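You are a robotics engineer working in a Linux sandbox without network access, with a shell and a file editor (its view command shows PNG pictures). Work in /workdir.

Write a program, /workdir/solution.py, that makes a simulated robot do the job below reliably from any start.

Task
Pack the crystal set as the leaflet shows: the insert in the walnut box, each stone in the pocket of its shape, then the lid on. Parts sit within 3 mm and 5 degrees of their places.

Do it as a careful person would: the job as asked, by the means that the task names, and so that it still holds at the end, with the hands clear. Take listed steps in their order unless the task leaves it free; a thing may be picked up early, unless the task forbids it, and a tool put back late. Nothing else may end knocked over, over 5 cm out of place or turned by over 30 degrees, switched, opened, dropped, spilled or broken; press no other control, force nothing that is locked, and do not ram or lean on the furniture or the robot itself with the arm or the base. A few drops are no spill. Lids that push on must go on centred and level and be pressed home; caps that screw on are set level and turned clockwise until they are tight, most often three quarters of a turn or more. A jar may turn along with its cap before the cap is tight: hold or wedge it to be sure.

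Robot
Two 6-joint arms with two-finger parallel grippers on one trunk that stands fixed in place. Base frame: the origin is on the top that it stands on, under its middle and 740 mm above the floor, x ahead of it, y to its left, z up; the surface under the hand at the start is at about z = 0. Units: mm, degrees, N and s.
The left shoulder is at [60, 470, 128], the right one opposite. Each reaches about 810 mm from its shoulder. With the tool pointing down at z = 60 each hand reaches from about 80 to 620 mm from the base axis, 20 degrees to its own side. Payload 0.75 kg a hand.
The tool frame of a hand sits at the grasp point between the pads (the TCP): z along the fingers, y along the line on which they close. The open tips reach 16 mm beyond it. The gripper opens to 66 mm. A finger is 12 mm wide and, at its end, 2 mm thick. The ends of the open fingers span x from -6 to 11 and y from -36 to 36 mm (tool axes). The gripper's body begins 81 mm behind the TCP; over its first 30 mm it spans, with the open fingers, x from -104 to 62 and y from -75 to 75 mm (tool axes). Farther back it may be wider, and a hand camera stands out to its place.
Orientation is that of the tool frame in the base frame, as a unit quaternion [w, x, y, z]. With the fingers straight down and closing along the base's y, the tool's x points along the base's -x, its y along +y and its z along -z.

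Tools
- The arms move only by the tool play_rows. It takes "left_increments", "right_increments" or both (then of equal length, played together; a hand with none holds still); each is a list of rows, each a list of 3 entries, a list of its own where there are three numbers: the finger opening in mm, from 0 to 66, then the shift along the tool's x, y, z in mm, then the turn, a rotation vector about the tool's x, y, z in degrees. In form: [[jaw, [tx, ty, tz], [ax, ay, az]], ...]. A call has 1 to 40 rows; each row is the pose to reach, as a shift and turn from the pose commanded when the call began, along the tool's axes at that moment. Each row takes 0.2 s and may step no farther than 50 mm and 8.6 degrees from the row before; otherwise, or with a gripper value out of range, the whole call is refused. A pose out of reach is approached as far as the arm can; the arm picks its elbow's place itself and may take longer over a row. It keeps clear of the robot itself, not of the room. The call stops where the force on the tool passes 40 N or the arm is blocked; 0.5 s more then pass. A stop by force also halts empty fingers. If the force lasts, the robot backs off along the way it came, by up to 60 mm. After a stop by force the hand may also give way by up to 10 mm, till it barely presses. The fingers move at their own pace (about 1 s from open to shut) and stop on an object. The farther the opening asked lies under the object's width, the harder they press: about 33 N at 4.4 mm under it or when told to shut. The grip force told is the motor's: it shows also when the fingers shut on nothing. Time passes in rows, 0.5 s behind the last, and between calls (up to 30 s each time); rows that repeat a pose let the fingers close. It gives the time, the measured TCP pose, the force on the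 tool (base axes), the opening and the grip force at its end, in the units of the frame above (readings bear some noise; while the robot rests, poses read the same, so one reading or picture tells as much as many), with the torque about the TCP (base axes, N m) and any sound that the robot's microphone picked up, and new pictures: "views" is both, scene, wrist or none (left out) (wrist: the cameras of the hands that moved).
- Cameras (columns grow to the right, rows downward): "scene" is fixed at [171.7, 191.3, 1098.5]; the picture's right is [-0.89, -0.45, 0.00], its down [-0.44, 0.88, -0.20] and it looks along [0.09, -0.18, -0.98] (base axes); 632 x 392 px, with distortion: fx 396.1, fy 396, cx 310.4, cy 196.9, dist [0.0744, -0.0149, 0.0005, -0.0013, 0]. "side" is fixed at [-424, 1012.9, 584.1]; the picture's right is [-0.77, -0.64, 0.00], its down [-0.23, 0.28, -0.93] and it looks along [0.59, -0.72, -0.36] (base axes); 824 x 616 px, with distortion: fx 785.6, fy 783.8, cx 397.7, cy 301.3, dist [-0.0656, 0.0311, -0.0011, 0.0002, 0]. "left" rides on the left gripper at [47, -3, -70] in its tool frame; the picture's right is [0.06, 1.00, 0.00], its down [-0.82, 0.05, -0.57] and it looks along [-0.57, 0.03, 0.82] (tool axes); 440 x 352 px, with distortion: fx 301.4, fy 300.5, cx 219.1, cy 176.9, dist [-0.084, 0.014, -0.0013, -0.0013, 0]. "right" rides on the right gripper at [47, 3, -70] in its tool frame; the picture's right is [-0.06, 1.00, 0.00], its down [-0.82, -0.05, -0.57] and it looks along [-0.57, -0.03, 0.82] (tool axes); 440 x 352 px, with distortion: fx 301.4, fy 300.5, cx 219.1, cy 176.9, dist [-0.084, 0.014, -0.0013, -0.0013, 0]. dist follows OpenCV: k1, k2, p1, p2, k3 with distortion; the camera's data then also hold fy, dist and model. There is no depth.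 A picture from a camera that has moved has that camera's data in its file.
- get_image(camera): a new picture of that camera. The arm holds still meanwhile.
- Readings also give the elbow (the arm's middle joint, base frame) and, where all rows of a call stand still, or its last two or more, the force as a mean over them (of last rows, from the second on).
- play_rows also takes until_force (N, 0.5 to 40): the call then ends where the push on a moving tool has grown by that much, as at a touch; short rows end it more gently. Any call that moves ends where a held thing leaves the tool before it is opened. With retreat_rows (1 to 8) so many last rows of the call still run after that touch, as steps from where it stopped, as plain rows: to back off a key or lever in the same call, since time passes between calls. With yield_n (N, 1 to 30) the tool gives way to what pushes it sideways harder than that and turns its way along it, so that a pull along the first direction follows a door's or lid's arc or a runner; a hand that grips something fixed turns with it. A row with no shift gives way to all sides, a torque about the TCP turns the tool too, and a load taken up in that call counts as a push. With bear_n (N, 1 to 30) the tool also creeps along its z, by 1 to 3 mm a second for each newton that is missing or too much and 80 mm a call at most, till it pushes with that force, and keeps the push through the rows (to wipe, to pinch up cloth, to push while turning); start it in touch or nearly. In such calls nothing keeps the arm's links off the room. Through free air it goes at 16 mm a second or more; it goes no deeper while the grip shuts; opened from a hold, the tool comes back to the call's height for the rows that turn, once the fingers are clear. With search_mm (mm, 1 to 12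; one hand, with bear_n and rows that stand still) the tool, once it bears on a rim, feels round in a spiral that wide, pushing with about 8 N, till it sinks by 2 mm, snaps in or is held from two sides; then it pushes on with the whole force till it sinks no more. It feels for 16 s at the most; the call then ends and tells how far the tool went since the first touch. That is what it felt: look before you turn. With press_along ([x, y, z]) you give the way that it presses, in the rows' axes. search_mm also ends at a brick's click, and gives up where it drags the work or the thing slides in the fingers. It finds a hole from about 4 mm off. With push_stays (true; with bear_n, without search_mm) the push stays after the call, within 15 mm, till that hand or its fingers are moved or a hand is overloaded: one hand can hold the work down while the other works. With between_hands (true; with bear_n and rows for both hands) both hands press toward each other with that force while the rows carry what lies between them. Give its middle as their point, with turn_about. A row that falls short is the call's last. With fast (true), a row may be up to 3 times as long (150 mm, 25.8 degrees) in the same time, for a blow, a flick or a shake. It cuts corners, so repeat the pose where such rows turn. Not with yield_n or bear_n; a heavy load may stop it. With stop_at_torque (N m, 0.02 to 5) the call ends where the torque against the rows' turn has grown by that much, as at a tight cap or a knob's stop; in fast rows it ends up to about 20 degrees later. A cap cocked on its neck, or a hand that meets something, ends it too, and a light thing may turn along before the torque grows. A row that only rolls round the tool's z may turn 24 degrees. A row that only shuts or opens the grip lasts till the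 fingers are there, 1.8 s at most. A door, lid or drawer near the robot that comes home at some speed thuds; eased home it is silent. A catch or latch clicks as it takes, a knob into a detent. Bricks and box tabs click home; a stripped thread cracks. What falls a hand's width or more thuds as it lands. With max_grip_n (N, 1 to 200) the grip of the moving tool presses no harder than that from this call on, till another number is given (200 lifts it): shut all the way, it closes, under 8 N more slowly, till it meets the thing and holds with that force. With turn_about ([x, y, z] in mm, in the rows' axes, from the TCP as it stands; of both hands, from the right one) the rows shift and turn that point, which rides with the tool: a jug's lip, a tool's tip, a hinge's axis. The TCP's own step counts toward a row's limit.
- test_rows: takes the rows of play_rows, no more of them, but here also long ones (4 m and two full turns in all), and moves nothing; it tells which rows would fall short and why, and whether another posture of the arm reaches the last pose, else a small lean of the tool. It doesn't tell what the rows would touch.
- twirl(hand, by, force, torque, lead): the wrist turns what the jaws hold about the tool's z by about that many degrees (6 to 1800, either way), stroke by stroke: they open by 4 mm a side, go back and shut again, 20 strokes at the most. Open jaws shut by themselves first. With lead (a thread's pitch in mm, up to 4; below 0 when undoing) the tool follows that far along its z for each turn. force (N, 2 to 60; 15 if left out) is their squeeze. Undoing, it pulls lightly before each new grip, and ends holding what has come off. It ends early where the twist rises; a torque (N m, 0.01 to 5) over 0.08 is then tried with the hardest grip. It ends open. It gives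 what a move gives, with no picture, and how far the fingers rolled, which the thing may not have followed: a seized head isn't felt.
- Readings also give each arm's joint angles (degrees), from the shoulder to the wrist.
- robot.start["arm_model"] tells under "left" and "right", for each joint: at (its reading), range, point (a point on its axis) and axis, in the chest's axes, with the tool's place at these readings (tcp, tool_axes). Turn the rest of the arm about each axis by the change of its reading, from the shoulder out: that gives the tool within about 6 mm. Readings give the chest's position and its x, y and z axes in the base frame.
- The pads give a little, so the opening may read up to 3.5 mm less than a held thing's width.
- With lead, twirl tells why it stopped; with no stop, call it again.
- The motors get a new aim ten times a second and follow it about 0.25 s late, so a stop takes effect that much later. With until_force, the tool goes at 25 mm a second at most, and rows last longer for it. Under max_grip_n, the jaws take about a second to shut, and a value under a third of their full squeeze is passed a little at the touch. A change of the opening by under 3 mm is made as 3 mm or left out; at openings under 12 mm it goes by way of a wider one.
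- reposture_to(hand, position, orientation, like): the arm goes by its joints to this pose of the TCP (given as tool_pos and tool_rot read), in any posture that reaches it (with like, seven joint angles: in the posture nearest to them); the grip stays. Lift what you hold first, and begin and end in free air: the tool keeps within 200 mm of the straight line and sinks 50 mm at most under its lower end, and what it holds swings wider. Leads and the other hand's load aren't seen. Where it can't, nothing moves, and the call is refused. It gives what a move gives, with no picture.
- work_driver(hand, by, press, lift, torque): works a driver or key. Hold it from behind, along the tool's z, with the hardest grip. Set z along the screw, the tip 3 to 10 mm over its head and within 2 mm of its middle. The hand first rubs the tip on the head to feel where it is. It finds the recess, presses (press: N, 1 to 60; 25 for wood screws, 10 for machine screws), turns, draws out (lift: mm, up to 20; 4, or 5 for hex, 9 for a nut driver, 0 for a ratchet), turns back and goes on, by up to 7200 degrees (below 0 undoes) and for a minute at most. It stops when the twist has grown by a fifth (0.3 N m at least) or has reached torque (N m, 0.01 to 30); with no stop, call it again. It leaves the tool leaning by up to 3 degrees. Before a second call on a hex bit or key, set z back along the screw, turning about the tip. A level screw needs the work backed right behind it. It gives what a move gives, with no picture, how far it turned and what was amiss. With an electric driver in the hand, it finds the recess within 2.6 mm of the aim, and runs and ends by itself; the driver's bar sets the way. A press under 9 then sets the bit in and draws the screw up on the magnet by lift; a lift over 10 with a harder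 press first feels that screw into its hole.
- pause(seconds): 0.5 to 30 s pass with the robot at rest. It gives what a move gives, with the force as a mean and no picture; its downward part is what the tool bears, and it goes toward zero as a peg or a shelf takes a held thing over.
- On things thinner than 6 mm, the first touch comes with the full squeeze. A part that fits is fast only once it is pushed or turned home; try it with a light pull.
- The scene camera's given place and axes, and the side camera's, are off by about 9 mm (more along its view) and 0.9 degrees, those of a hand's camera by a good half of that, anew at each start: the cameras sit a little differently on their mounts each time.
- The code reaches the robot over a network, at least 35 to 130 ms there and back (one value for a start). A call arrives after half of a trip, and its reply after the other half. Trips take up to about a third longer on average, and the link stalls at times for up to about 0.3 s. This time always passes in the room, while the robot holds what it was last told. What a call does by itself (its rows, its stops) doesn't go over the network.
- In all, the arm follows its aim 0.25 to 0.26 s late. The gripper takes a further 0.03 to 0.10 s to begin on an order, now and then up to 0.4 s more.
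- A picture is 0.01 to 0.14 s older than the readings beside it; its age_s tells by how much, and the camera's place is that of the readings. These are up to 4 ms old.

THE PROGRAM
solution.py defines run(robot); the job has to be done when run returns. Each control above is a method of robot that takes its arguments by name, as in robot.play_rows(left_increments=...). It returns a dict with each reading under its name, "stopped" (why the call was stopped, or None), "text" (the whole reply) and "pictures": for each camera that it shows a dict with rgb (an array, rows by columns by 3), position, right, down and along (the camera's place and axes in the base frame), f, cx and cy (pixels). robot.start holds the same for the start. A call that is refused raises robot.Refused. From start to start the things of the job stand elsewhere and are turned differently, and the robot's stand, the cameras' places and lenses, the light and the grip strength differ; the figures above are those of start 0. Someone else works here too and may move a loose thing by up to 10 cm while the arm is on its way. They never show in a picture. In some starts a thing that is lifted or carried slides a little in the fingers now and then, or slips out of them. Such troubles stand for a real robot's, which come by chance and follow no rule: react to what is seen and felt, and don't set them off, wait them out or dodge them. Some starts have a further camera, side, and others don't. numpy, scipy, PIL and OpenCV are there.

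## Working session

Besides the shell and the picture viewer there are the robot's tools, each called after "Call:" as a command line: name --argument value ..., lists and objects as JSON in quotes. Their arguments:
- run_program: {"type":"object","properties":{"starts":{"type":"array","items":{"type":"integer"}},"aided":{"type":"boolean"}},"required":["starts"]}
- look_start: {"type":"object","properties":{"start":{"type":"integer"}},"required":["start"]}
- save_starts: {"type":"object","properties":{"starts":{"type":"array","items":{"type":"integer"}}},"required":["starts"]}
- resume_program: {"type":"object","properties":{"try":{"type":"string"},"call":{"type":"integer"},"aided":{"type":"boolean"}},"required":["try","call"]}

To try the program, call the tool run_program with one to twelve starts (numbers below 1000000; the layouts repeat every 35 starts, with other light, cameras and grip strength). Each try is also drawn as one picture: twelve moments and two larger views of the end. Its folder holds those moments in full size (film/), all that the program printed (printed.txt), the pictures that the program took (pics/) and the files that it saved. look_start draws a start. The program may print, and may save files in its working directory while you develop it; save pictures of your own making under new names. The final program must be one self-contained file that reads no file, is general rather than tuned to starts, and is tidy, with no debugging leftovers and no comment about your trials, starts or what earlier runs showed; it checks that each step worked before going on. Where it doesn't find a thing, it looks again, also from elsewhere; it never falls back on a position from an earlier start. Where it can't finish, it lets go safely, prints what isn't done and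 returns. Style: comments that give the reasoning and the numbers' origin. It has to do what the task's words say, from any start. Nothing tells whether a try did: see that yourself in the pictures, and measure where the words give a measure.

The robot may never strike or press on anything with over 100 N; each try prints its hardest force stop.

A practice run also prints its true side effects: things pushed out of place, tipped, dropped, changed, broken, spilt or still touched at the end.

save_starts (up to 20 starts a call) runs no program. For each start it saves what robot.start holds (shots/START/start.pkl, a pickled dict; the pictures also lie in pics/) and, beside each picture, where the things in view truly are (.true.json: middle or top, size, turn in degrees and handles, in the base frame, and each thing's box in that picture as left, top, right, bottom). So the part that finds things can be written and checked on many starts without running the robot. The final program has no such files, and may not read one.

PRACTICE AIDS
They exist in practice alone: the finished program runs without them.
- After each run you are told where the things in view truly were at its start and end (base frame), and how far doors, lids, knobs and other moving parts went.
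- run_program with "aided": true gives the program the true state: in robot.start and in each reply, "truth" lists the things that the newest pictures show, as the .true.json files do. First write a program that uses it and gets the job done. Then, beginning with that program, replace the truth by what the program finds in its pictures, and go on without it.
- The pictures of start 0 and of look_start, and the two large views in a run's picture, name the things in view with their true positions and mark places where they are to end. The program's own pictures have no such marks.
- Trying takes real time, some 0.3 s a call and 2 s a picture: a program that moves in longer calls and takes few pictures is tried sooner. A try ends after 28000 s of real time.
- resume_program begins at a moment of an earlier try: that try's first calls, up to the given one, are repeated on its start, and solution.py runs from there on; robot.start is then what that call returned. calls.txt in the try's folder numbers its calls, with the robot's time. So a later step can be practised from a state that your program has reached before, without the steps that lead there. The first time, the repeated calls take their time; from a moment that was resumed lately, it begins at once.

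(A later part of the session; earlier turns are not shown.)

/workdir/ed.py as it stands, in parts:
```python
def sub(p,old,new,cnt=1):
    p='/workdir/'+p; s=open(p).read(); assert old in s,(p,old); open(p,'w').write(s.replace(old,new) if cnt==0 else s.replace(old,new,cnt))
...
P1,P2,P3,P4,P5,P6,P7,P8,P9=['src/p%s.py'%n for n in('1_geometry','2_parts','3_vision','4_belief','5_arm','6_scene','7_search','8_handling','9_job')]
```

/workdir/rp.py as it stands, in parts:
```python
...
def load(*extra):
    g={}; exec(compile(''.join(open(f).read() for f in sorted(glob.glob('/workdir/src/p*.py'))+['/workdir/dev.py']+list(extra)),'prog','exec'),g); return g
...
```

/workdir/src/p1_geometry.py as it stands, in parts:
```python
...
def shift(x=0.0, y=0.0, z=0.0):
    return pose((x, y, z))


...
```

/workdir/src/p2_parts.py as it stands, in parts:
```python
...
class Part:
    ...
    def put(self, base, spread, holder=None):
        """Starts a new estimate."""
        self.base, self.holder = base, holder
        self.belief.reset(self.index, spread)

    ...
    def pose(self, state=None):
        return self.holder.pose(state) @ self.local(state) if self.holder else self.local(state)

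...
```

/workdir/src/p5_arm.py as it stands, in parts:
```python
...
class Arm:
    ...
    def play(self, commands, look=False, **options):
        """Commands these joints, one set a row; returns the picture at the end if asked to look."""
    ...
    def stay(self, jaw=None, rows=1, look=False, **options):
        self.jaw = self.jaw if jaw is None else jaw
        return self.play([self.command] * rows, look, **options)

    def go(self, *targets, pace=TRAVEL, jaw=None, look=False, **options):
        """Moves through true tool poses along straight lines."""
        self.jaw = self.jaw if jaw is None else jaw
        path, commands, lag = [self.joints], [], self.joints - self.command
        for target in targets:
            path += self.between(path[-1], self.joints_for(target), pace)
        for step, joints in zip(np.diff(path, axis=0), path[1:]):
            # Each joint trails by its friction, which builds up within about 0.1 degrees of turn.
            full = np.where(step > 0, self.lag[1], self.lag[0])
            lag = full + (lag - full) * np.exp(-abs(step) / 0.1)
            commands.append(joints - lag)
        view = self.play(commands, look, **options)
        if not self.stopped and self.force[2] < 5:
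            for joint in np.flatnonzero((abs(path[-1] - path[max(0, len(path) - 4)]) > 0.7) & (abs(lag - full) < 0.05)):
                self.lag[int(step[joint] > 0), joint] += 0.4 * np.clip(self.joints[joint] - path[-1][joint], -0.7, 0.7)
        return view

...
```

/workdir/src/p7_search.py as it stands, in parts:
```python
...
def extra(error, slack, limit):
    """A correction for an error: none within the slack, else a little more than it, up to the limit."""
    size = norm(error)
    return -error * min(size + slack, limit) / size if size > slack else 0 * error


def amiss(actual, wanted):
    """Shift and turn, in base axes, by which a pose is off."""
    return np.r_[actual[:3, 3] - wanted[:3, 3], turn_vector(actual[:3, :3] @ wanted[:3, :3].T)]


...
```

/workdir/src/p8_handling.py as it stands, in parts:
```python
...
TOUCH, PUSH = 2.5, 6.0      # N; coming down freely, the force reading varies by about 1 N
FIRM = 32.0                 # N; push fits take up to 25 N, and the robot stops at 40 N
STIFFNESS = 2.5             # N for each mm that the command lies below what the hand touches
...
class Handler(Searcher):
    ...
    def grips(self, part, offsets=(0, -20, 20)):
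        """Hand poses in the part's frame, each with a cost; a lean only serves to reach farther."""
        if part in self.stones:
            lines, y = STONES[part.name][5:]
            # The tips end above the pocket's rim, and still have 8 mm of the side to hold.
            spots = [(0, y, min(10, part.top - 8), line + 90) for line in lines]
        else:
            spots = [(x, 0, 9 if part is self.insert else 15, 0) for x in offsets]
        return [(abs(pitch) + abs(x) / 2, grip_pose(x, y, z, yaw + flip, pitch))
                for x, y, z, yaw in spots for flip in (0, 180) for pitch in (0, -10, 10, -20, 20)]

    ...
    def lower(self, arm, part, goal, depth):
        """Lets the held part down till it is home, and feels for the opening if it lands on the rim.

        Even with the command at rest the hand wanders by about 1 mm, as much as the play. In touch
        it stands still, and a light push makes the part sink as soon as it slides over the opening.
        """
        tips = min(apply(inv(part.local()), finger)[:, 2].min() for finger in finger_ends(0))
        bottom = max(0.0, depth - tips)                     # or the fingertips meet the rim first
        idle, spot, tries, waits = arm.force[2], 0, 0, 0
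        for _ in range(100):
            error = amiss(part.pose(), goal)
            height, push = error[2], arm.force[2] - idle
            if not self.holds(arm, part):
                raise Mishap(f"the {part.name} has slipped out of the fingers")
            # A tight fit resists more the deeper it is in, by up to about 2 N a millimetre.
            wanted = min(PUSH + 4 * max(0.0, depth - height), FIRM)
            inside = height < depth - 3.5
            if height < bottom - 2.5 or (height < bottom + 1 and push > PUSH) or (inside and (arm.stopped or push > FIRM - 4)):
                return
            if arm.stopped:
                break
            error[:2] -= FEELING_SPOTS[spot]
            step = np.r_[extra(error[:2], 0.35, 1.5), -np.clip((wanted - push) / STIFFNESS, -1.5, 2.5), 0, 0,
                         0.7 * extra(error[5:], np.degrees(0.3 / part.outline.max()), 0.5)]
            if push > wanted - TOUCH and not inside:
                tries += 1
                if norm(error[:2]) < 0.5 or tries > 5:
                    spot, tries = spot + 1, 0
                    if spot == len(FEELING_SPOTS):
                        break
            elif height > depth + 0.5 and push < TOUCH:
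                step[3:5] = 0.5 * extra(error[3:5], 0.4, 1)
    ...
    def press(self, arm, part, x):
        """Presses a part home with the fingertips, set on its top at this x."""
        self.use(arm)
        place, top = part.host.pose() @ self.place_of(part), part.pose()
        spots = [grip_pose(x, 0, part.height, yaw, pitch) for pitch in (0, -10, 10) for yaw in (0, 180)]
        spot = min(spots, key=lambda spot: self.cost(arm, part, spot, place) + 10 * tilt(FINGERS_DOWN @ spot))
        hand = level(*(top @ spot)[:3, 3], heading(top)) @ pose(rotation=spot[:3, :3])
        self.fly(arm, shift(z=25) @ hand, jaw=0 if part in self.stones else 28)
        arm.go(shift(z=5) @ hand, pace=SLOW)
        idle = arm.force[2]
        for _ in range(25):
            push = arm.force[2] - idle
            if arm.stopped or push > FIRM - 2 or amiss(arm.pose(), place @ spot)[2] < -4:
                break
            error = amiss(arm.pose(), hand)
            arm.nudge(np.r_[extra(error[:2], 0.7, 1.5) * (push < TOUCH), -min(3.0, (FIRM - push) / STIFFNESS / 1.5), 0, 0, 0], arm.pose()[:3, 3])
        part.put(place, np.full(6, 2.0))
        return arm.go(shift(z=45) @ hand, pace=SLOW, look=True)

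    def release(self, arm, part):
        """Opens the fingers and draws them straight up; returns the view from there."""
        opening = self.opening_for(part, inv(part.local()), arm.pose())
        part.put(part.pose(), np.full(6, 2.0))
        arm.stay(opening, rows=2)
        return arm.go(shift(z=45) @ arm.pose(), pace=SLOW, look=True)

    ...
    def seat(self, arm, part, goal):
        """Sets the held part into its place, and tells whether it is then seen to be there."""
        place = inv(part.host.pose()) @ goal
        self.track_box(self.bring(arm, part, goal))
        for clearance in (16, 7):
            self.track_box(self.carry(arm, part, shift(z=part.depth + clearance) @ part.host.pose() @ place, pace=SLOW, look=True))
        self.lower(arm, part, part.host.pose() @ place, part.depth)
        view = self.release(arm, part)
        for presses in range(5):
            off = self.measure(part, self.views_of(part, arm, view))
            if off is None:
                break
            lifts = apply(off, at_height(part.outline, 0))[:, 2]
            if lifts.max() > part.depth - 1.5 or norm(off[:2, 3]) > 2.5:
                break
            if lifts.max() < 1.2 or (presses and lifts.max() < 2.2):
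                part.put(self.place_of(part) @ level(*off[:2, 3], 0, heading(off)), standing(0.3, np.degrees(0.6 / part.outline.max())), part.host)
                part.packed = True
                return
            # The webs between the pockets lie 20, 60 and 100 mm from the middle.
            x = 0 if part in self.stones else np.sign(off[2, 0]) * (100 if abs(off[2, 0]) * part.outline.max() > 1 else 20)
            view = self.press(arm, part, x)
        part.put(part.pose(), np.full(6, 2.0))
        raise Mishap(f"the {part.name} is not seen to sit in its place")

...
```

```bash
cd /workdir && cat src/p9_job.py dev.py rp.py ed.py tr.py mk.sh; grep -v "   fit" runs/011_start0/notes.txt | cut -c1-260
```

```text
# ---------------------------------------------------------------------------- the job

ATTEMPTS = 5


class Job(Handler):
    """Packs the parts in the leaflet's order; whatever goes wrong leads to a fresh look and try."""

    def goals(self, part):
        return [part.host.pose() @ part.place @ spin(z=angle) for angle in range(0, 360, part.period)]

    def bare_spots(self):
        """Places beside the box, about midway between the arms, where a stone can stand free."""
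        box, spots = self.cradle.pose()[:3, 3], []
        for x, y in ((x, y) for x in (-90, 90, -130) for y in (0, -40, 40, -80, 80)):
            disc = regular(12, 40) + (box[0] + x, y)
            ground = Plan(self.views, shift(box[0] + x, y), (30, 30), 5.0)
            taken = (walnut_likeness(ground.rgb) + grey_likeness(ground.rgb) > 0.5) | (ground.rgb[..., 1] < 0.4 * TABLE_COLOUR[1])
            others = [other for other in self.parts + [self.cradle] if other.base is not None and other.holder not in self.busy]
            if box[0] + x > 120 and all(gap(disc, other.body()) > 0 for other in others):
                spots.append(((taken & ground.seen).mean() > 0.2, len(spots), shift(box[0] + x, y)))
        return [spot for *_, spot in sorted(spots)]

    def relays(self, part, start):
        """Ways to stand a stone where a hand that reaches its pocket can take it over."""
        for spot in self.bare_spots():
            plans = []
            for yaw in range(0, 360, 30):
                onward = self.plans(part, spot @ spin(z=yaw), self.goals(part), self.grips(part)[::5])
                if onward:
                    plans += [(cost + onward[0][0], *rest) for cost, *rest in self.plans(part, start, [spot @ spin(z=yaw)], self.grips(part))]
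            if plans:
                return sorted(plans, key=lambda plan: plan[0])
        return []

    def advance(self, part, choice):
        """Moves a part into its place, or else to where it can be taken on from."""
        start = self.level_pose(part)
        plans = self.plans(part, start, self.goals(part), self.grips(part))
        direct = plans and (part not in self.stones or plans[0][0] < 20)
        plans = plans if direct or part not in self.stones else self.relays(part, start)
        if not plans:
            raise Trouble(f"the {part.name} is out of reach")
        _, arm, grip, goal = plans[min(choice, len(plans) - 1)]
        self.take(arm, part, grip)
        (self.seat if direct else self.set_down)(arm, part, goal)

    def let_go(self):
        """Puts back what a hand still holds, or notes where it fell."""
        for part in self.parts:
            arm = part.holder
            if arm in (self.left, self.right):
                if self.holds(arm, part):
                    try:
                        self.set_down(arm, part, part.home)
                    except Mishap as mishap:
                        print(f"{mishap} while it is put back")
                if part.holder is arm:
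                    part.put(level(*part.pose()[:2, 3], 0, heading(part.pose())), standing(5, 5))

    def pack(self, part):
        known = part.base is not None
        for _ in range(ATTEMPTS):
            if not known:
                self.search(part)
            try:
                self.advance(part, 0)
                known = True
            except Mishap as mishap:
                print(f"{mishap}; looking again")
                self.let_go()
                known = False
            if part.packed:
                return
        raise Trouble(f"the {part.name} would not go into its place")


def run(robot):
    job = Job(robot)
    try:
        job.prepare()
        for part in job.parts:
            job.pack(part)
        print("The set is packed.")
    except (Trouble, robot.Refused) as trouble:
        job.let_go()
        print(f"Stopped: {trouble}. Not packed: {', '.join(part.name for part in job.parts if not part.packed)}.")
    for arm in list(job.busy):
        job.park(arm)
# ---- development only
import pickle as _pk, time as _tm, os as _os
np.set_printoptions(precision=2, suppress=True, linewidth=200)
NOTE=[]
def note(*a):
    t=' '.join(str(round(x,2)) if isinstance(x,float) else str(x) for x in a); NOTE.append(t)
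    if ECHO: print(t)
ECHO=False
class Logged:
    def __init__(s,robot): s.r=robot; s.start=robot.start; s.Refused=robot.Refused; s.log=[('start',{},robot.start)]; s.pics=0
    def __getattr__(s,n):
        def f(**k):
            r=getattr(s.r,n)(**k); s.log.append((n,k,r))
            if r.get('stopped'): note('  STOP',len(s.log)-1,r['stopped'])
            return r
        return f
class Replay:
    class Refused(Exception): pass
    def __init__(s,path,live=None,upto=10**9): s.log=_pk.load(open(path,'rb')); s.start=s.log[0][2]; s.k=0; s.live=live; s.upto=upto
    def __getattr__(s,n):
        def f(**k):
            s.k+=1
            if s.k>s.upto: return getattr(s.live,n)(**k)
            if s.k>=len(s.log): raise EOFError
            r=s.log[s.k][2]
            if s.log[s.k][0]!=n or ('views' in k and k['views']!=s.log[s.k][1].get('views')): raise EOFError('diverged at %d'%s.k)
            return r
        return f
FITS=[]
_match=Belief.match
def _logged_match(self,view,image,free,edges,predict,index,reaches,guess=None):
    m=_match(self,view,image,free,edges,predict,index,reaches,guess); m.view=view; m.free=free
    m.name=getattr(CUR[0],'name','fingers'); CUR[0]=None; m.call=len(ROBOT[0].log)-1 if ROBOT else -1
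    d=untwist(inv(predict(self.mean))@predict(m.mean))
    note(f'   fit{len(FITS)} c{m.call} {view.arm.side[0]} {m.name} n={m.count} sh={m.share:.2f}/{m.support:.2f} su={m.surprise:.1f}',d); FITS.append(m); return m
Belief.match=_logged_match
CUR=[None];ROBOT=[]
_fit=Scene.fit
def _logged_fit(self,view,part,*a,**k): CUR[0]=part; return _fit(self,view,part,*a,**k)
Scene.fit=_logged_fit
def picture(m,scale=2):
    im=(255*(np.clip(m.view.rgb[:,:,::-1],0,255)/255.)**.8*(0.75+.25*m.free[...,None])).astype(np.uint8); im=cv2.resize(im,None,fx=scale,fy=scale,interpolation=cv2.INTER_CUBIC)
    if m.search.count:
        for u,g in zip((m.search.pixels+.5)*scale-.5,m.matched): cv2.circle(im,(int(round(u[0])),int(round(u[1]))),1,(0,255,0) if g else (0,0,255),-1)
    cv2.putText(im,f'{FITS.index(m)} c{m.call} {m.name} {m.count} {m.share:.2f}/{m.support:.2f}',(3,14),0,.5,(255,255,0),1,cv2.LINE_AA); return im
_real_run=globals().get('run')
def run(robot):
    t0=_tm.time(); r=Logged(robot); ROBOT[:]=[r]
    try: (globals().get('experiment') or _real_run)(r)
    finally:
        if not isinstance(robot,Replay):
            _pk.dump(r.log,open('log.pkl','wb')); open('notes.txt','w').write('\n'.join(NOTE)+'\n')
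        print('calls',len(r.log),'pics',sum(bool(e[2].get('pictures')) for e in r.log),'real',round(_tm.time()-t0),'sim',[e[2]['time'] for e in r.log if 'time' in e[2]][-1])
def TRUE(p):
    for e in ROBOT[0].log[::-1][:3]:
        for t in e[2].get('truth') or []:
            if p.name in t['name']: return 'true',t['centre'],t['yaw'],t['tilt'],t['foot_top_z']
def _spy(cls,name,fmt):
    if cls not in globals() or not hasattr(globals()[cls],name): return
    C=globals()[cls]; f=getattr(C,name)
    def g(self,*a,**k):
        c=len(ROBOT[0].log)-1 if ROBOT else 0
        try: r=f(self,*a,**k)
        except Exception as e: note(f'#{c}-{len(ROBOT[0].log)-1} {name} !!',repr(e)); raise
        note(f'#{c}-{len(ROBOT[0].log)-1 if ROBOT else 0} {name}',*fmt(self,r,*a)); return r
    setattr(C,name,g)
_spy('Job','take',lambda s,r,a,p,g:(a.side,p.name,'w',a.opening,'grip',untwist(inv(FINGERS_DOWN)@g)[[4]],'off',untwist(p.local()@g),'at',p.pose()[:3,3]))
_spy('Job','measure_held',lambda s,r,v,p:(p.name,untwist(inv(p.base)@p.local())))
_spy('Job','lower',lambda s,r,a,p,g,d:(p.name,amiss(p.pose(),g),a.force,TRUE(p)))
_spy('Job','measure',lambda s,r,p,v:(p.name,None if r is None else untwist(r),TRUE(p)))
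_spy('Job','press',lambda s,r,a,p,x:(p.name,x,TRUE(p)))
_spy('Job','set_down',lambda s,r,a,p,g:(p.name,amiss(p.pose(),g)))
_spy('Job','locate',lambda s,r,v,p:(p.name,r,None if p.base is None else p.pose()[:3,3],None if p.base is None else heading(p.pose())))
_nudge=Arm.nudge
def _logged_nudge(self,step,point):
    import sys; L=sys._getframe(1).f_locals
    note(f'     n{len(ROBOT[0].log)-1} e',L.get('error'),'F',self.force,'spot',L.get('spot') if isinstance(L.get('spot'),int) else '','step',np.round(step,1)); return _nudge(self,step,point)
Arm.nudge=_logged_nudge
import sys,glob,os
sys.path.insert(0,'/workdir')
def load(*extra):
    g={}; exec(compile(''.join(open(f).read() for f in sorted(glob.glob('/workdir/src/p*.py'))+['/workdir/dev.py']+list(extra)),'prog','exec'),g); return g
def rundir(n): return glob.glob('/workdir/runs/%s*'%n)[0]
def replay(n,*extra,own=False,echo=False):
    if own: g={}; exec(compile(open(rundir(n)+'/solution.py').read(),'prog','exec'),g)
    else: g=load(*extra)
    g['ECHO']=echo
    try: g['run'](g['Replay'](rundir(n)+'/log.pkl'))
    except EOFError as e: print('replay ended',e)
    return g
def sub(p,old,new,cnt=1):
    p='/workdir/'+p; s=open(p).read(); assert old in s,(p,old); open(p,'w').write(s.replace(old,new) if cnt==0 else s.replace(old,new,cnt))
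def between(p,a,b,new):
    p='/workdir/'+p; s=open(p).read(); i=s.index(a); j=s.index(b,i) if b else len(s); open(p,'w').write(s[:i]+new+s[j:])
P1,P2,P3,P4,P5,P6,P7,P8,P9=['src/p%s.py'%n for n in('1_geometry','2_parts','3_vision','4_belief','5_arm','6_scene','7_search','8_handling','9_job')]
import sys,pickle,numpy as np
from rp import rundir
L=pickle.load(open(rundir(sys.argv[1])+'/log.pkl','rb')); last={}; thr=float(sys.argv[2]) if len(sys.argv)>2 else 5
for i,(n,k,r) in enumerate(L):
    for t in r.get('truth') or []:
        nm=t['name']
        if 'bead' in nm or 'leaflet' in nm: continue
        p=np.array(t['centre'])
        if nm in last and np.linalg.norm(p-last[nm][1])>thr and (len(sys.argv)<4 or sys.argv[3] in nm): print(i,r['time'],nm,'c',last[nm][0],last[nm][1],'->',p,t['yaw'],t['tilt'],'L',r['left_tool_pos'],'R',r['right_tool_pos'])
        last[nm]=(i,p)
#!/bin/bash
# usage: mk.sh a.py b.py ... -> solution.py
cat "$@" > /workdir/solution.py
#30-30 locate insert True [374.44 213.55   0.02] -8.91
#30-30 locate cube True [ 342.58 -329.29    3.95] 41.56
#30-30 locate drop True [ 258.12 -292.71    4.14] 6.51
#30-30 locate star True [ 230.37 -384.96    3.97] 6.48
#30-30 locate heart True [ 370.4  -237.04    3.95] -98.17
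#30-30 locate oval True [ 199.91 -321.47    4.04] -3.92
#30-30 locate diamond True [ 285.94 -357.11    3.84] 91.47
#30-30 locate amethyst True [ 314.02 -264.86    4.15] 16.54
#30-30 locate lid False None None
     n33 e [-0.79 -0.91  2.15  0.11  0.38  0.02] F [ 0.  -1.2  2.4] spot  step [ 1.1  1.3 -2.9  0.   0.   0. ]
#30-35 take left insert w 46.5 grip [0.] off [-0.77  0.03 -1.94  0.08 -0.26  0.25] at [375.04 214.87   0.04]
#36-36 measure_held insert [ 0.05  0.09 -0.26  0.09 -0.47  0.12]
#38-38 measure_held insert [-0.01  0.05 -0.21  0.06 -0.42  0.18]
#39-39 measure_held insert [-0.03  0.04 -0.18  0.07 -0.41  0.18]
#40-40 measure_held insert [-0.1  -0.01 -0.1   0.03 -0.37  0.12]
     n40 e [ 0.14  0.06 20.71  0.38  0.    0.3 ] F [-1.   0.8  0.4] spot 0 step [ 0.   0.  -2.4  0.   0.  -0.3]
     n41 e [-0.64 -0.36 19.21  0.19  0.22 -0.19] F [ 0.7 -0.6  1.1] spot 0 step [ 0.9  0.5 -1.2  0.   0.   0.2]
     n42 e [-0.55 -0.43 17.76  0.14  0.2  -0.28] F [-0.1  0.2  0.8] spot 0 step [ 0.8  0.6 -2.4  0.   0.   0.3]
     n43 e [-0.18  0.03 15.77  0.16  0.22 -0.11] F [ 0.1 -1.4  1.6] spot 0 step [-0.   0.  -2.4  0.   0.  -0. ]
     n44 e [-0.21  0.38 14.19  0.15  0.21 -0.1 ] F [ 0.6 -0.9  4.2] spot 0 step [ 0.   0.  -2.5  0.   0.   0. ]
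     n45 e [ 0.03 -0.19 13.23 -0.07  0.12 -0.09] F [ 0.7 -1.8  4. ] spot 0 step [ 0.   0.  -2.5  0.   0.   0. ]
     n46 e [ 0.18 -0.35 12.03 -0.19  0.05 -0.09] F [ 1.1 -1.2  7.5] spot 0 step [ 0.   0.  -2.5  0.   0.   0. ]
     n47 e [ 0.27 -0.54 11.29 -0.28  0.03 -0.03] F [-1.2 -1.7  7.4] spot 0 step [ 0.   0.  -2.5  0.   0.   0. ]
     n48 e [ 0.4  -0.91 10.63 -0.39 -0.02  0.01] F [-1.2  0.4 11.9] spot 0 step [ 0.   0.  -2.5  0.   0.   0. ]
     n49 e [ 0.52 -1.11 10.33 -0.51 -0.05  0.03] F [-1.9  3.4 13.3] spot 0 step [ 0.   0.  -2.5  0.   0.   0. ]
     n50 e [ 0.55 -1.26 10.11 -0.53 -0.1   0.01] F [-1.5  3.7 20. ] spot 0 step [ 0.   0.  -2.5  0.   0.   0. ]
     n51 e [ 0.6  -1.34 10.15 -0.55 -0.12  0.01] F [-2.4  5.7 24.1] spot 0 step [ 0.   0.  -2.4  0.   0.   0. ]
     n52 e [ 0.68 -1.51 10.15 -0.64 -0.15 -0.02] F [-2.2  6.5 26. ] spot 0 step [ 0.   0.  -1.7  0.   0.   0. ]
     n53 e [ 0.92 -1.86 10.2  -0.81 -0.1  -0.03] F [-2.6  6.9 28.6] spot 0 step [ 0.   0.  -0.5  0.   0.   0. ]
     n54 e [ 1.   -2.   10.25 -0.95 -0.18 -0.08] F [-3.   6.1 28.5] spot 0 step [ 0.   0.  -0.5  0.   0.   0. ]
#40-55 lower insert [ 1.06 -2.01 10.28 -1.02 -0.21 -0.08] [-1.8  7.6 28.9] ('true', [275.0, 8.0, 25.0], -90.0, 0, [13.0, 37.0])
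#57-59 measure insert [ 1.58  2.24 10.22  0.09 -0.4  -0.04] ('true', [275.0, 8.0, 25.0], -90.0, 0, [13.0, 37.0])
#60-60 locate insert False [278.91   5.35  14.12] -90.45
#61-61 locate insert False [278.91   5.35  14.12] -90.45
#61-61 locate insert False [278.91   5.35  14.12] -90.45
#63-63 locate insert False [278.91   5.35  14.12] -90.45
#63-63 locate insert False [278.91   5.35  14.12] -90.45
#65-65 locate insert False [278.91   5.35  14.12] -90.45
#65-65 locate insert False [278.91   5.35  14.12] -90.45
#68-68 locate insert False [278.91   5.35  14.12] -90.45
#68-68 locate insert False [278.91   5.35  14.12] -90.45
#69-69 locate insert False [278.91   5.35  14.12] -90.45
#69-69 locate insert False [278.91   5.35  14.12] -90.45
#71-71 locate insert False [278.91   5.35  14.12] -90.45
#71-71 locate insert False [278.91   5.35  14.12] -90.45
#73-73 locate insert False [278.91   5.35  14.12] -90.45
#73-73 locate insert False [278.91   5.35  14.12] -90.45
#76-76 locate insert False [278.91   5.35  14.12] -90.45
#76-76 locate insert False [278.91   5.35  14.12] -90.45
#77-77 locate insert False [278.91   5.35  14.12] -90.45
#77-77 locate insert False [278.91   5.35  14.12] -90.45
#79-79 locate insert False [278.91   5.35  14.12] -90.45
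#79-79 locate insert False [278.91   5.35  14.12] -90.45
#81-81 locate insert False [278.91   5.35  14.12] -90.45
#81-81 locate insert False [278.91   5.35  14.12] -90.45
#82-82 locate insert False [278.91   5.35  14.12] -90.45
#82-82 locate insert False [278.91   5.35  14.12] -90.45
#83-83 locate insert False [278.91   5.35  14.12] -90.45
#83-83 locate insert False [278.91   5.35  14.12] -90.45
#85-85 locate insert False [278.91   5.35  14.12] -90.45
#85-85 locate insert False [278.91   5.35  14.12] -90.45
#87-87 locate insert False [278.91   5.35  14.12] -90.45
#87-87 locate insert False [278.91   5.35  14.12] -90.45
#88-88 locate insert False [278.91   5.35  14.12] -90.45
#88-88 locate insert False [278.91   5.35  14.12] -90.45
#89-89 locate insert False [278.91   5.35  14.12] -90.45
#89-89 locate insert False [278.91   5.35  14.12] -90.45
#90-90 locate insert False [278.91   5.35  14.12] -90.45
#90-90 locate insert False [278.91   5.35  14.12] -90.45
#92-92 locate insert False [278.91   5.35  14.12] -90.45
#92-92 locate insert False [278.91   5.35  14.12] -90.45
#93-93 locate insert False [278.91   5.35  14.12] -90.45
#93-93 locate insert False [278.91   5.35  14.12] -90.45
#95-95 locate insert False [278.91   5.35  14.12] -90.45
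#95-95 locate insert False [278.91   5.35  14.12] -90.45
#97-97 locate insert False [278.91   5.35  14.12] -90.45
#97-97 locate insert False [278.91   5.35  14.12] -90.45
#98-98 locate insert False [278.91   5.35  14.12] -90.45
#98-98 locate insert False [278.91   5.35  14.12] -90.45
#99-99 locate insert False [278.91   5.35  14.12] -90.45
#99-99 locate insert False [278.91   5.35  14.12] -90.45
#101-101 locate insert False [278.91   5.35  14.12] -90.45
#101-101 locate insert False [278.91   5.35  14.12] -90.45
#103-103 locate insert False [278.91   5.35  14.12] -90.45
#103-103 locate insert False [278.91   5.35  14.12] -90.45
#104-104 locate insert False [278.91   5.35  14.12] -90.45
#104-104 locate insert False [278.91   5.35  14.12] -90.45
#105-105 locate insert False [278.91   5.35  14.12] -90.45
#105-105 locate insert False [278.91   5.35  14.12] -90.45
#106-106 locate insert False [278.91   5.35  14.12] -90.45
#106-106 locate insert False [278.91   5.35  14.12] -90.45
```

```bash
cd /workdir && ls runs/011_start0 runs/011_start0/pics | head -60; python tr.py 011 0.5 insert; python tr.py 011 0.5 box; grep -n "c5[5-9] " runs/011_start0/notes.txt | cut -c1-200; cat runs/011_start0/printed.txt
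```

```text
runs/011_start0:
calls.txt
film
film.png
log.pkl
notes.txt
pics
printed.txt
solution.py

runs/011_start0/pics:
000_left.json
000_left.png
000_right.json
000_right.png
000_scene.json
000_scene.png
000_side.json
000_side.png
002_right.json
002_right.png
004_right.json
004_right.png
007_right.json
007_right.png
008_right.json
008_right.png
009_right.json
009_right.png
011_right.json
011_right.png
012_right.json
012_right.png
014_right.json
014_right.png
015_right.json
015_right.png
017_right.json
017_right.png
018_right.json
018_right.png
019_right.json
019_right.png
021_right.json
021_right.png
023_left.json
023_left.png
025_left.json
025_left.png
028_left.json
028_left.png
029_left.json
029_left.png
030_left.json
030_left.png
032_left.json
032_left.png
033_left.json
033_left.png
035_left.json
35 100.9 pocket insert c 34 [369. 217.  11.] -> [369. 218.  11.] -8.0 0 L [373.4, 222.6, 22.2] R [236.3, -393.8, 223.7]
36 103.2 pocket insert c 35 [369. 218.  11.] -> [369. 220.  52.] -8.0 0 L [373.8, 224.0, 63.1] R [236.3, -393.9, 223.7]
37 107.8 pocket insert c 36 [369. 220.  52.] -> [274. 255.  57.] -76.0 0 L [278.0, 258.3, 68.8] R [236.3, -393.9, 223.8]
38 112.4 pocket insert c 37 [274. 255.  57.] -> [275.  11.  54.] -89.0 0 L [279.5, 15.0, 65.4] R [236.3, -393.9, 223.9]
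39 113.6 pocket insert c 38 [275.  11.  54.] -> [274.  10.  45.] -90.0 0 L [279.1, 14.0, 55.7] R [236.3, -393.9, 223.9]
40 114.8 pocket insert c 39 [274.  10.  45.] -> [274.  10.  35.] -90.0 1 L [278.9, 13.8, 46.5] R [236.3, -393.9, 223.9]
41 115.6 pocket insert c 40 [274.  10.  35.] -> [274.  10.  34.] -90.0 0 L [278.2, 13.4, 45.0] R [236.3, -393.8, 224.0]
42 116.5 pocket insert c 41 [274.  10.  34.] -> [274.  10.  32.] -90.0 0 L [278.3, 13.3, 43.6] R [236.3, -393.8, 224.0]
43 117.2 pocket insert c 42 [274.  10.  32.] -> [274.  10.  30.] -90.0 0 L [278.6, 13.8, 41.6] R [236.3, -393.8, 224.0]
44 118.0 pocket insert c 43 [274.  10.  30.] -> [274.  11.  29.] -90.0 0 L [278.6, 14.1, 40.0] R [236.3, -393.8, 224.0]
45 118.8 pocket insert c 44 [274.  11.  29.] -> [274.  10.  28.] -90.0 0 L [278.8, 13.6, 39.0] R [236.4, -393.8, 224.0]
46 119.5 pocket insert c 45 [274.  10.  28.] -> [274.  10.  27.] -90.0 0 L [278.9, 13.5, 37.8] R [236.4, -393.8, 224.0]
47 120.3 pocket insert c 46 [274.  10.  27.] -> [275.  10.  26.] -90.0 0 L [279.0, 13.4, 37.0] R [236.4, -393.8, 224.1]
48 121.1 pocket insert c 47 [275.  10.  26.] -> [275.  10.  25.] -90.0 0 L [279.1, 13.0, 36.3] R [236.4, -393.8, 224.1]
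49 121.8 pocket insert c 48 [275.  10.  25.] -> [275.   9.  25.] -90.0 0 L [279.2, 12.9, 36.0] R [236.4, -393.8, 224.1]
55 126.4 pocket insert c 54 [275.   9.  25.] -> [275.   8.  25.] -90.0 0 L [279.6, 12.1, 35.9] R [236.4, -393.8, 224.1]
53 124.9 walnut box c 52 [274.  10.  10.] -> [274.   9.  10.] -90.0 0 L [279.5, 12.3, 35.9] R [236.4, -393.8, 224.1]
315:   fit283 c57 l cradle n=96 sh=1.00/1.00 su=0.5 [ 0.    0.04  0.18  0.01 -0.01  0.02]
316:   fit284 c57 l box n=20 sh=1.00/1.00 su=0.3 [ 0.    0.04  0.   -0.    0.01  0.06]
317:   fit285 c57 l box n=20 sh=1.00/1.00 su=0.3 [ 0.    0.04  0.   -0.    0.01  0.06]
318:   fit286 c57 l insert n=309 sh=1.00/1.00 su=1.3 [-0.36 -0.29 -0.1  -0.19  0.67  0.1 ]
319:   fit287 c57 l insert n=309 sh=1.00/1.00 su=1.3 [-0.37 -0.29 -0.1  -0.19  0.67  0.1 ]
320:   fit288 c59 l cradle n=95 sh=0.97/0.95 su=0.7 [-0.19 -0.01  0.14  0.04 -0.    0.04]
321:   fit289 c59 l box n=38 sh=0.93/0.83 su=1.4 [ 0.12 -1.2   0.01  0.02 -0.01  0.05]
322:   fit290 c59 l insert n=301 sh=1.00/1.00 su=1.2 [-0.11  0.43  0.08  0.13  0.    0.01]
the insert is not seen to sit in its place; looking again
Stopped: the insert is nowhere to be seen. Not packed: insert, cube, drop, star, heart, oval, diamond, amethyst, lid.
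calls 108 pics 66 real 193 sim 303.2
```

```bash
cd /workdir && ls runs/011_start0/pics | sed -n 60,100p; cat mont.py; python - <<'E'
import pickle
L=pickle.load(open('runs/011_start0/log.pkl','rb'))
for i in list(range(38,60)):
    n,k,r=L[i]
    t=[x for x in r.get('truth') or [] if 'insert' in x['name']]
    print(i,r['left_grip_width'],r['left_tool_pos'],r['left_force'],r['left_torque'],[(x['centre'],x['size'],x['tilt'],x['foot_top_z']) for x in t], r['text'][-80:] if 'sound' in r['text'] else '')
E
```

```text
042_left.png
043_left.json
043_left.png
045_left.json
045_left.png
046_left.json
046_left.png
050_left.json
050_left.png
053_left.json
053_left.png
054_left.json
054_left.png
056_left.json
056_left.png
075_left.json
075_left.png
077_left.json
077_left.png
078_left.json
078_left.png
080_left.json
080_left.png
083_left.json
083_left.png
085_left.json
085_left.png
089_right.json
089_right.png
091_right.json
091_right.png
094_right.json
094_right.png
096_right.json
096_right.png
100_left.json
100_left.png
102_left.json
102_left.png
104_left.json
104_left.png
import cv2,numpy as np
def mont(ims,cols,out,scale=1,labels=None):
    ims=[cv2.imread(i) if isinstance(i,str) else i for i in ims]
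    if scale!=1: ims=[cv2.resize(i,None,fx=scale,fy=scale,interpolation=cv2.INTER_CUBIC if scale>1 else cv2.INTER_AREA) for i in ims]
    h=max(i.shape[0] for i in ims); w=max(i.shape[1] for i in ims)
    rows=(len(ims)+cols-1)//cols
    M=np.zeros((rows*h,cols*w,3),np.uint8)
    for k,i in enumerate(ims):
        r,c=divmod(k,cols); M[r*h:r*h+i.shape[0],c*w:c*w+i.shape[1]]=i
        if labels: cv2.putText(M,str(labels[k]),(c*w+3,r*h+14),0,0.45,(0,255,255),1,cv2.LINE_AA)
    cv2.imwrite(out,M)
def plot(series,title='',w=440,h=300,line=True):
    """series: list of (x,y)"""
    im=np.full((h,w,3),255,np.uint8)
    X=np.concatenate([np.asarray(s[0],float) for s in series]);Y=np.concatenate([np.asarray(s[1],float) for s in series])
    x0,x1,y0,y1=X.min(),X.max()+1e-9,Y.min(),Y.max()+1e-9
    f=lambda x,y:(int(45+(x-x0)/(x1-x0)*(w-55)),int(h-22-(y-y0)/(y1-y0)*(h-42)))
    for v in np.linspace(y0,y1,5):
        cv2.line(im,f(x0,v),f(x1,v),(230,230,230)); cv2.putText(im,'%.2f'%v,(0,f(x0,v)[1]+4),0,0.35,(0,0,0),1,cv2.LINE_AA)
    for v in np.linspace(x0,x1,5): cv2.putText(im,'%.1f'%v,(min(f(v,y0)[0]-10,w-35),h-6),0,0.35,(0,0,0),1,cv2.LINE_AA)
    if y0<0<y1: cv2.line(im,f(x0,0),f(x1,0),(150,150,150))
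    for s,c in zip(series,[(200,0,0),(0,0,220),(0,150,0),(200,0,200),(0,150,200),(0,0,0),(120,120,0)]*9):
        P=[f(x,y) for x,y in zip(s[0],s[1])]
        for p in P: cv2.circle(im,p,2,c,-1)
        if line:
            for a,b in zip(P,P[1:]): cv2.line(im,a,b,c,1,cv2.LINE_AA)
    cv2.putText(im,title,(50,13),0,0.45,(0,0,0),1,cv2.LINE_AA)
    return im
38 46.5 [279.5, 15.0, 65.4] [-2.2, 5.5, -1.3] [-0.11, -0.02, 0.01] [([275.0, 11.0, 54.0], [285.0, 47.0, 22.0], 0, [42.0, 66.0])] 
39 46.5 [279.1, 14.0, 55.7] [0.4, -1.0, 0.7] [0.11, 0.05, -0.03] [([274.0, 10.0, 45.0], [285.0, 47.0, 22.0], 0, [33.0, 57.0])] 
40 46.5 [278.9, 13.8, 46.5] [-1.0, 0.8, 0.4] [0.11, 0.01, -0.02] [([274.0, 10.0, 35.0], [285.0, 47.0, 22.0], 1, [23.0, 48.0])] 
41 46.5 [278.2, 13.4, 45.0] [0.7, -0.6, 1.1] [0.09, 0.04, 0.02] [([274.0, 10.0, 34.0], [285.0, 47.0, 22.0], 0, [22.0, 46.0])] 
42 46.5 [278.3, 13.3, 43.6] [-0.1, 0.2, 0.8] [0.08, 0.04, 0.02] [([274.0, 10.0, 32.0], [285.0, 47.0, 22.0], 0, [21.0, 44.0])] 
43 46.5 [278.6, 13.8, 41.6] [0.1, -1.4, 1.6] [0.08, 0.04, -0.01] [([274.0, 10.0, 30.0], [285.0, 47.0, 22.0], 0, [19.0, 42.0])] 
44 46.5 [278.6, 14.1, 40.0] [0.6, -0.9, 4.2] [0.12, 0.05, 0.01] [([274.0, 11.0, 29.0], [285.0, 47.0, 22.0], 0, [17.0, 41.0])] 
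45 46.5 [278.8, 13.6, 39.0] [0.7, -1.8, 4.0] [0.14, 0.06, -0.04] [([274.0, 10.0, 28.0], [285.0, 47.0, 22.0], 0, [17.0, 39.0])] 
46 46.5 [278.9, 13.5, 37.8] [1.1, -1.2, 7.5] [0.11, 0.08, -0.01] [([274.0, 10.0, 27.0], [285.0, 47.0, 22.0], 0, [15.0, 38.0])] 
47 46.5 [279.0, 13.4, 37.0] [-1.2, -1.7, 7.4] [0.15, 0.08, -0.02] [([275.0, 10.0, 26.0], [285.0, 47.0, 22.0], 0, [14.0, 37.0])] 
48 46.5 [279.1, 13.0, 36.3] [-1.2, 0.4, 11.9] [0.05, 0.04, -0.03] [([275.0, 10.0, 25.0], [285.0, 47.0, 22.0], 0, [14.0, 37.0])] 
49 46.5 [279.2, 12.9, 36.0] [-1.9, 3.4, 13.3] [0.06, 0.1, -0.04] [([275.0, 9.0, 25.0], [285.0, 47.0, 22.0], 0, [13.0, 37.0])] 
50 46.5 [279.2, 12.7, 35.8] [-1.5, 3.7, 20.0] [0.32, 0.44, -0.08] [([275.0, 9.0, 25.0], [285.0, 47.0, 22.0], 0, [13.0, 37.0])] 
51 46.5 [279.2, 12.7, 35.8] [-2.4, 5.7, 24.1] [0.38, 0.64, -0.15] [([275.0, 9.0, 25.0], [285.0, 47.0, 22.0], 0, [13.0, 37.0])] 
52 46.5 [279.3, 12.6, 35.8] [-2.2, 6.5, 26.0] [0.44, 0.77, -0.15] [([275.0, 9.0, 25.0], [285.0, 47.0, 22.0], 0, [13.0, 37.0])] 
53 46.5 [279.5, 12.3, 35.9] [-2.6, 6.9, 28.6] [0.47, 0.87, -0.16] [([275.0, 9.0, 25.0], [285.0, 47.0, 22.0], 0, [13.0, 37.0])] 
54 46.5 [279.5, 12.2, 35.9] [-3.0, 6.1, 28.5] [0.46, 0.94, -0.16] [([275.0, 9.0, 25.0], [285.0, 47.0, 22.0], 0, [13.0, 37.0])] 
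55 46.5 [279.6, 12.1, 35.9] [-1.8, 7.6, 28.9] [0.45, 0.93, -0.16] [([275.0, 8.0, 25.0], [285.0, 47.0, 22.0], 0, [13.0, 37.0])] 
56 65.3 [288.6, 12.5, 36.5] [2.8, 2.0, 24.0] [0.33, 0.87, -0.16] [([275.0, 8.0, 25.0], [285.0, 47.0, 22.0], 0, [13.0, 37.0])] 
57 66.0 [283.4, 9.3, 75.3] [0.3, -1.4, -2.7] [-0.12, -0.03, 0.02] [([275.0, 8.0, 25.0], [285.0, 47.0, 22.0], 0, [13.0, 37.0])] 
58 66.0 [282.7, 9.1, 93.3] [0.8, 0.8, -2.5] [-0.1, 0.0, 0.02] [([275.0, 8.0, 25.0], [285.0, 47.0, 22.0], 0, [13.0, 37.0])] 
59 66.0 [253.2, 13.9, 149.3] [3.5, -5.7, 0.4] [0.07, 0.07, 0.01] [([275.0, 8.0, 25.0], [285.0, 47.0, 22.0], 0, [13.0, 37.0])] 
```

```bash
cd /workdir
python - <<'E'
from ed import *
sub(P5,'''    def go(self, *targets''','''    def relax(self):
        """Stops pushing: the command goes to where each joint is held by its friction alone."""
        self.play([self.joints - self.lag.mean(0)])

    def go(self, *targets''')
sub(P8,'''        bottom = max(0.0, depth - tips)                     # or the fingertips meet the rim first
''','''        lowest = max(-2.5, depth - tips + 1.5)              # the fingertips stay above the rim
''')
sub(P8,'''            if height < bottom - 2.5 or (height < bottom + 1 and push > PUSH) or (inside and (arm.stopped or push > FIRM - 4)):
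                return
''','''            if height < lowest + 0.5 or (height < 1 and push > PUSH) or (inside and (arm.stopped or push > FIRM - 4)):
                return
''')
sub(P8,'''            step = np.r_[extra(error[:2], 0.35, 1.5), -np.clip((wanted - push) / STIFFNESS, -1.5, 2.5), 0, 0,
''','''            step = np.r_[extra(error[:2], 0.35, 1.5), -np.clip((wanted - push) / STIFFNESS, -1.5, min(2.5, height - lowest + 0.5)), 0, 0,
''')
sub(P8,'''        part.put(part.pose(), np.full(6, 2.0))
        arm.stay(opening, rows=2)
''','''        arm.relax()
        part.put(part.pose(), np.full(6, 2.0))
        arm.stay(opening, rows=2)
''')
sub(P8,"norm(off[:2, 3]) > 2.5:","norm(off[:2, 3]) > 4:")
sub(P8,"9 if part is self.insert else 15","11 if part is self.insert else 15")
sub(P8,"min(10, part.top - 8)","min(11, part.top - 6.5)")
sub(P8,'''        part.put(place, np.full(6, 2.0))
        return arm.go(shift(z=45) @ hand''','''        part.put(shift(z=max(0.0, amiss(arm.pose(), place @ spot)[2])) @ place, np.full(6, 2.0))
        arm.relax()
        return arm.go(shift(z=45) @ hand''')
E
cat > nt.sh <<'E'
#!/bin/bash
# nt.sh RUN [pattern] : step lines of a run
d=$(ls -d /workdir/runs/$1* | head -1)
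grep -v "   fit" $d/notes.txt | grep -v "measure_held" | grep -v "^#30-30 locate" | grep -E "${2:-^#|STOP}" | sed -E 's/ +/ /g; s/\[ /[/g' | cut -c1-${3:-200}
E
chmod +x nt.sh; ./mk.sh src/p*.py dev.py
```

```text
(no output)
```

Call:
run_program --starts '[0]' --aided true

```text
start 0: the program ran to its end; ended at 364 s after 183 calls; force stops 0; side effects: none; picture: runs/012_start0/film.png
truly, at the start (base frame, mm): pocket insert middle [369.0, 217.0, 11.0], turned -8.0 degrees; jasper cube middle [342.0, -324.0, 15.0], turned -48.0 degrees; carnelian drop middle [257.0, -288.0, 15.0], turned 7.0 degrees; calcite star middle [231.0, -380.0, 15.0], turned -53.0 degrees; aventurine heart middle [367.0, -232.0, 15.0], turned -98.0 degrees; amazonite oval middle [199.0, -318.0, 15.0], turned -3.0 degrees; lapis diamond middle [286.0, -352.0, 15.0], turned -88.0 degrees; amethyst point middle [312.0, -261.0, 18.0], turned -43.0 degrees; walnut lid middle [518.0, 392.0, 17.0], turned -147.0 degrees; sorting tray middle [299.0, -306.0, 5.0], turned -63.0 degrees; walnut box middle [274.0, 10.0, 10.0], turned -90.0 degrees; leaflet middle [628.0, 10.0, 133.0], turned -90.0 degrees; barrel bead middle [258.0, -509.0, 22.0], turned -90.0 degrees; faceted bead middle [370.0, -565.0, 18.0], turned -90.0 degrees; wheel bead middle [314.0, -565.0, 15.0], turned -90.0 degrees; bead board middle [314.0, -565.0, 7.0], turned -90.0 degrees
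truly, at the end (base frame, mm): pocket insert middle [276.0, 8.0, 17.0], turned -90.0 degrees; jasper cube middle [342.0, -324.0, 15.0], turned -48.0 degrees; carnelian drop middle [257.0, -288.0, 15.0], turned 7.0 degrees; calcite star middle [231.0, -380.0, 15.0], turned -53.0 degrees; aventurine heart middle [367.0, -232.0, 15.0], turned -98.0 degrees; amazonite oval middle [199.0, -318.0, 15.0], turned -3.0 degrees; lapis diamond middle [286.0, -352.0, 15.0], turned -88.0 degrees; amethyst point middle [312.0, -261.0, 18.0], turned -43.0 degrees; walnut lid middle [518.0, 392.0, 17.0], turned -147.0 degrees; barrel bead middle [258.0, -509.0, 22.0], turned -90.0 degrees; sorting tray middle [299.0, -306.0, 5.0], turned -63.0 degrees; round bead middle [258.0, -565.0, 19.0], turned -90.0 degrees; wheel bead middle [314.0, -565.0, 15.0], turned -90.0 degrees; bead board middle [314.0, -565.0, 7.0], turned -90.0 degrees; faceted bead middle [370.0, -565.0, 18.0], turned -90.0 degrees; wheel bead middle [258.0, -621.0, 15.0], turned -90.0 degrees
the insert is not seen to sit in its place; looking again
the insert is not where it was; looking again
the insert is not where it was; looking again
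the insert is not where it was; looking again
the insert is not where it was; looking again
Stopped: the insert would not go into its place. Not packed: insert, cube, drop, star, heart, oval, diamond, amethyst, lid.
calls 184 pics 65 real 232 sim 364.2
```

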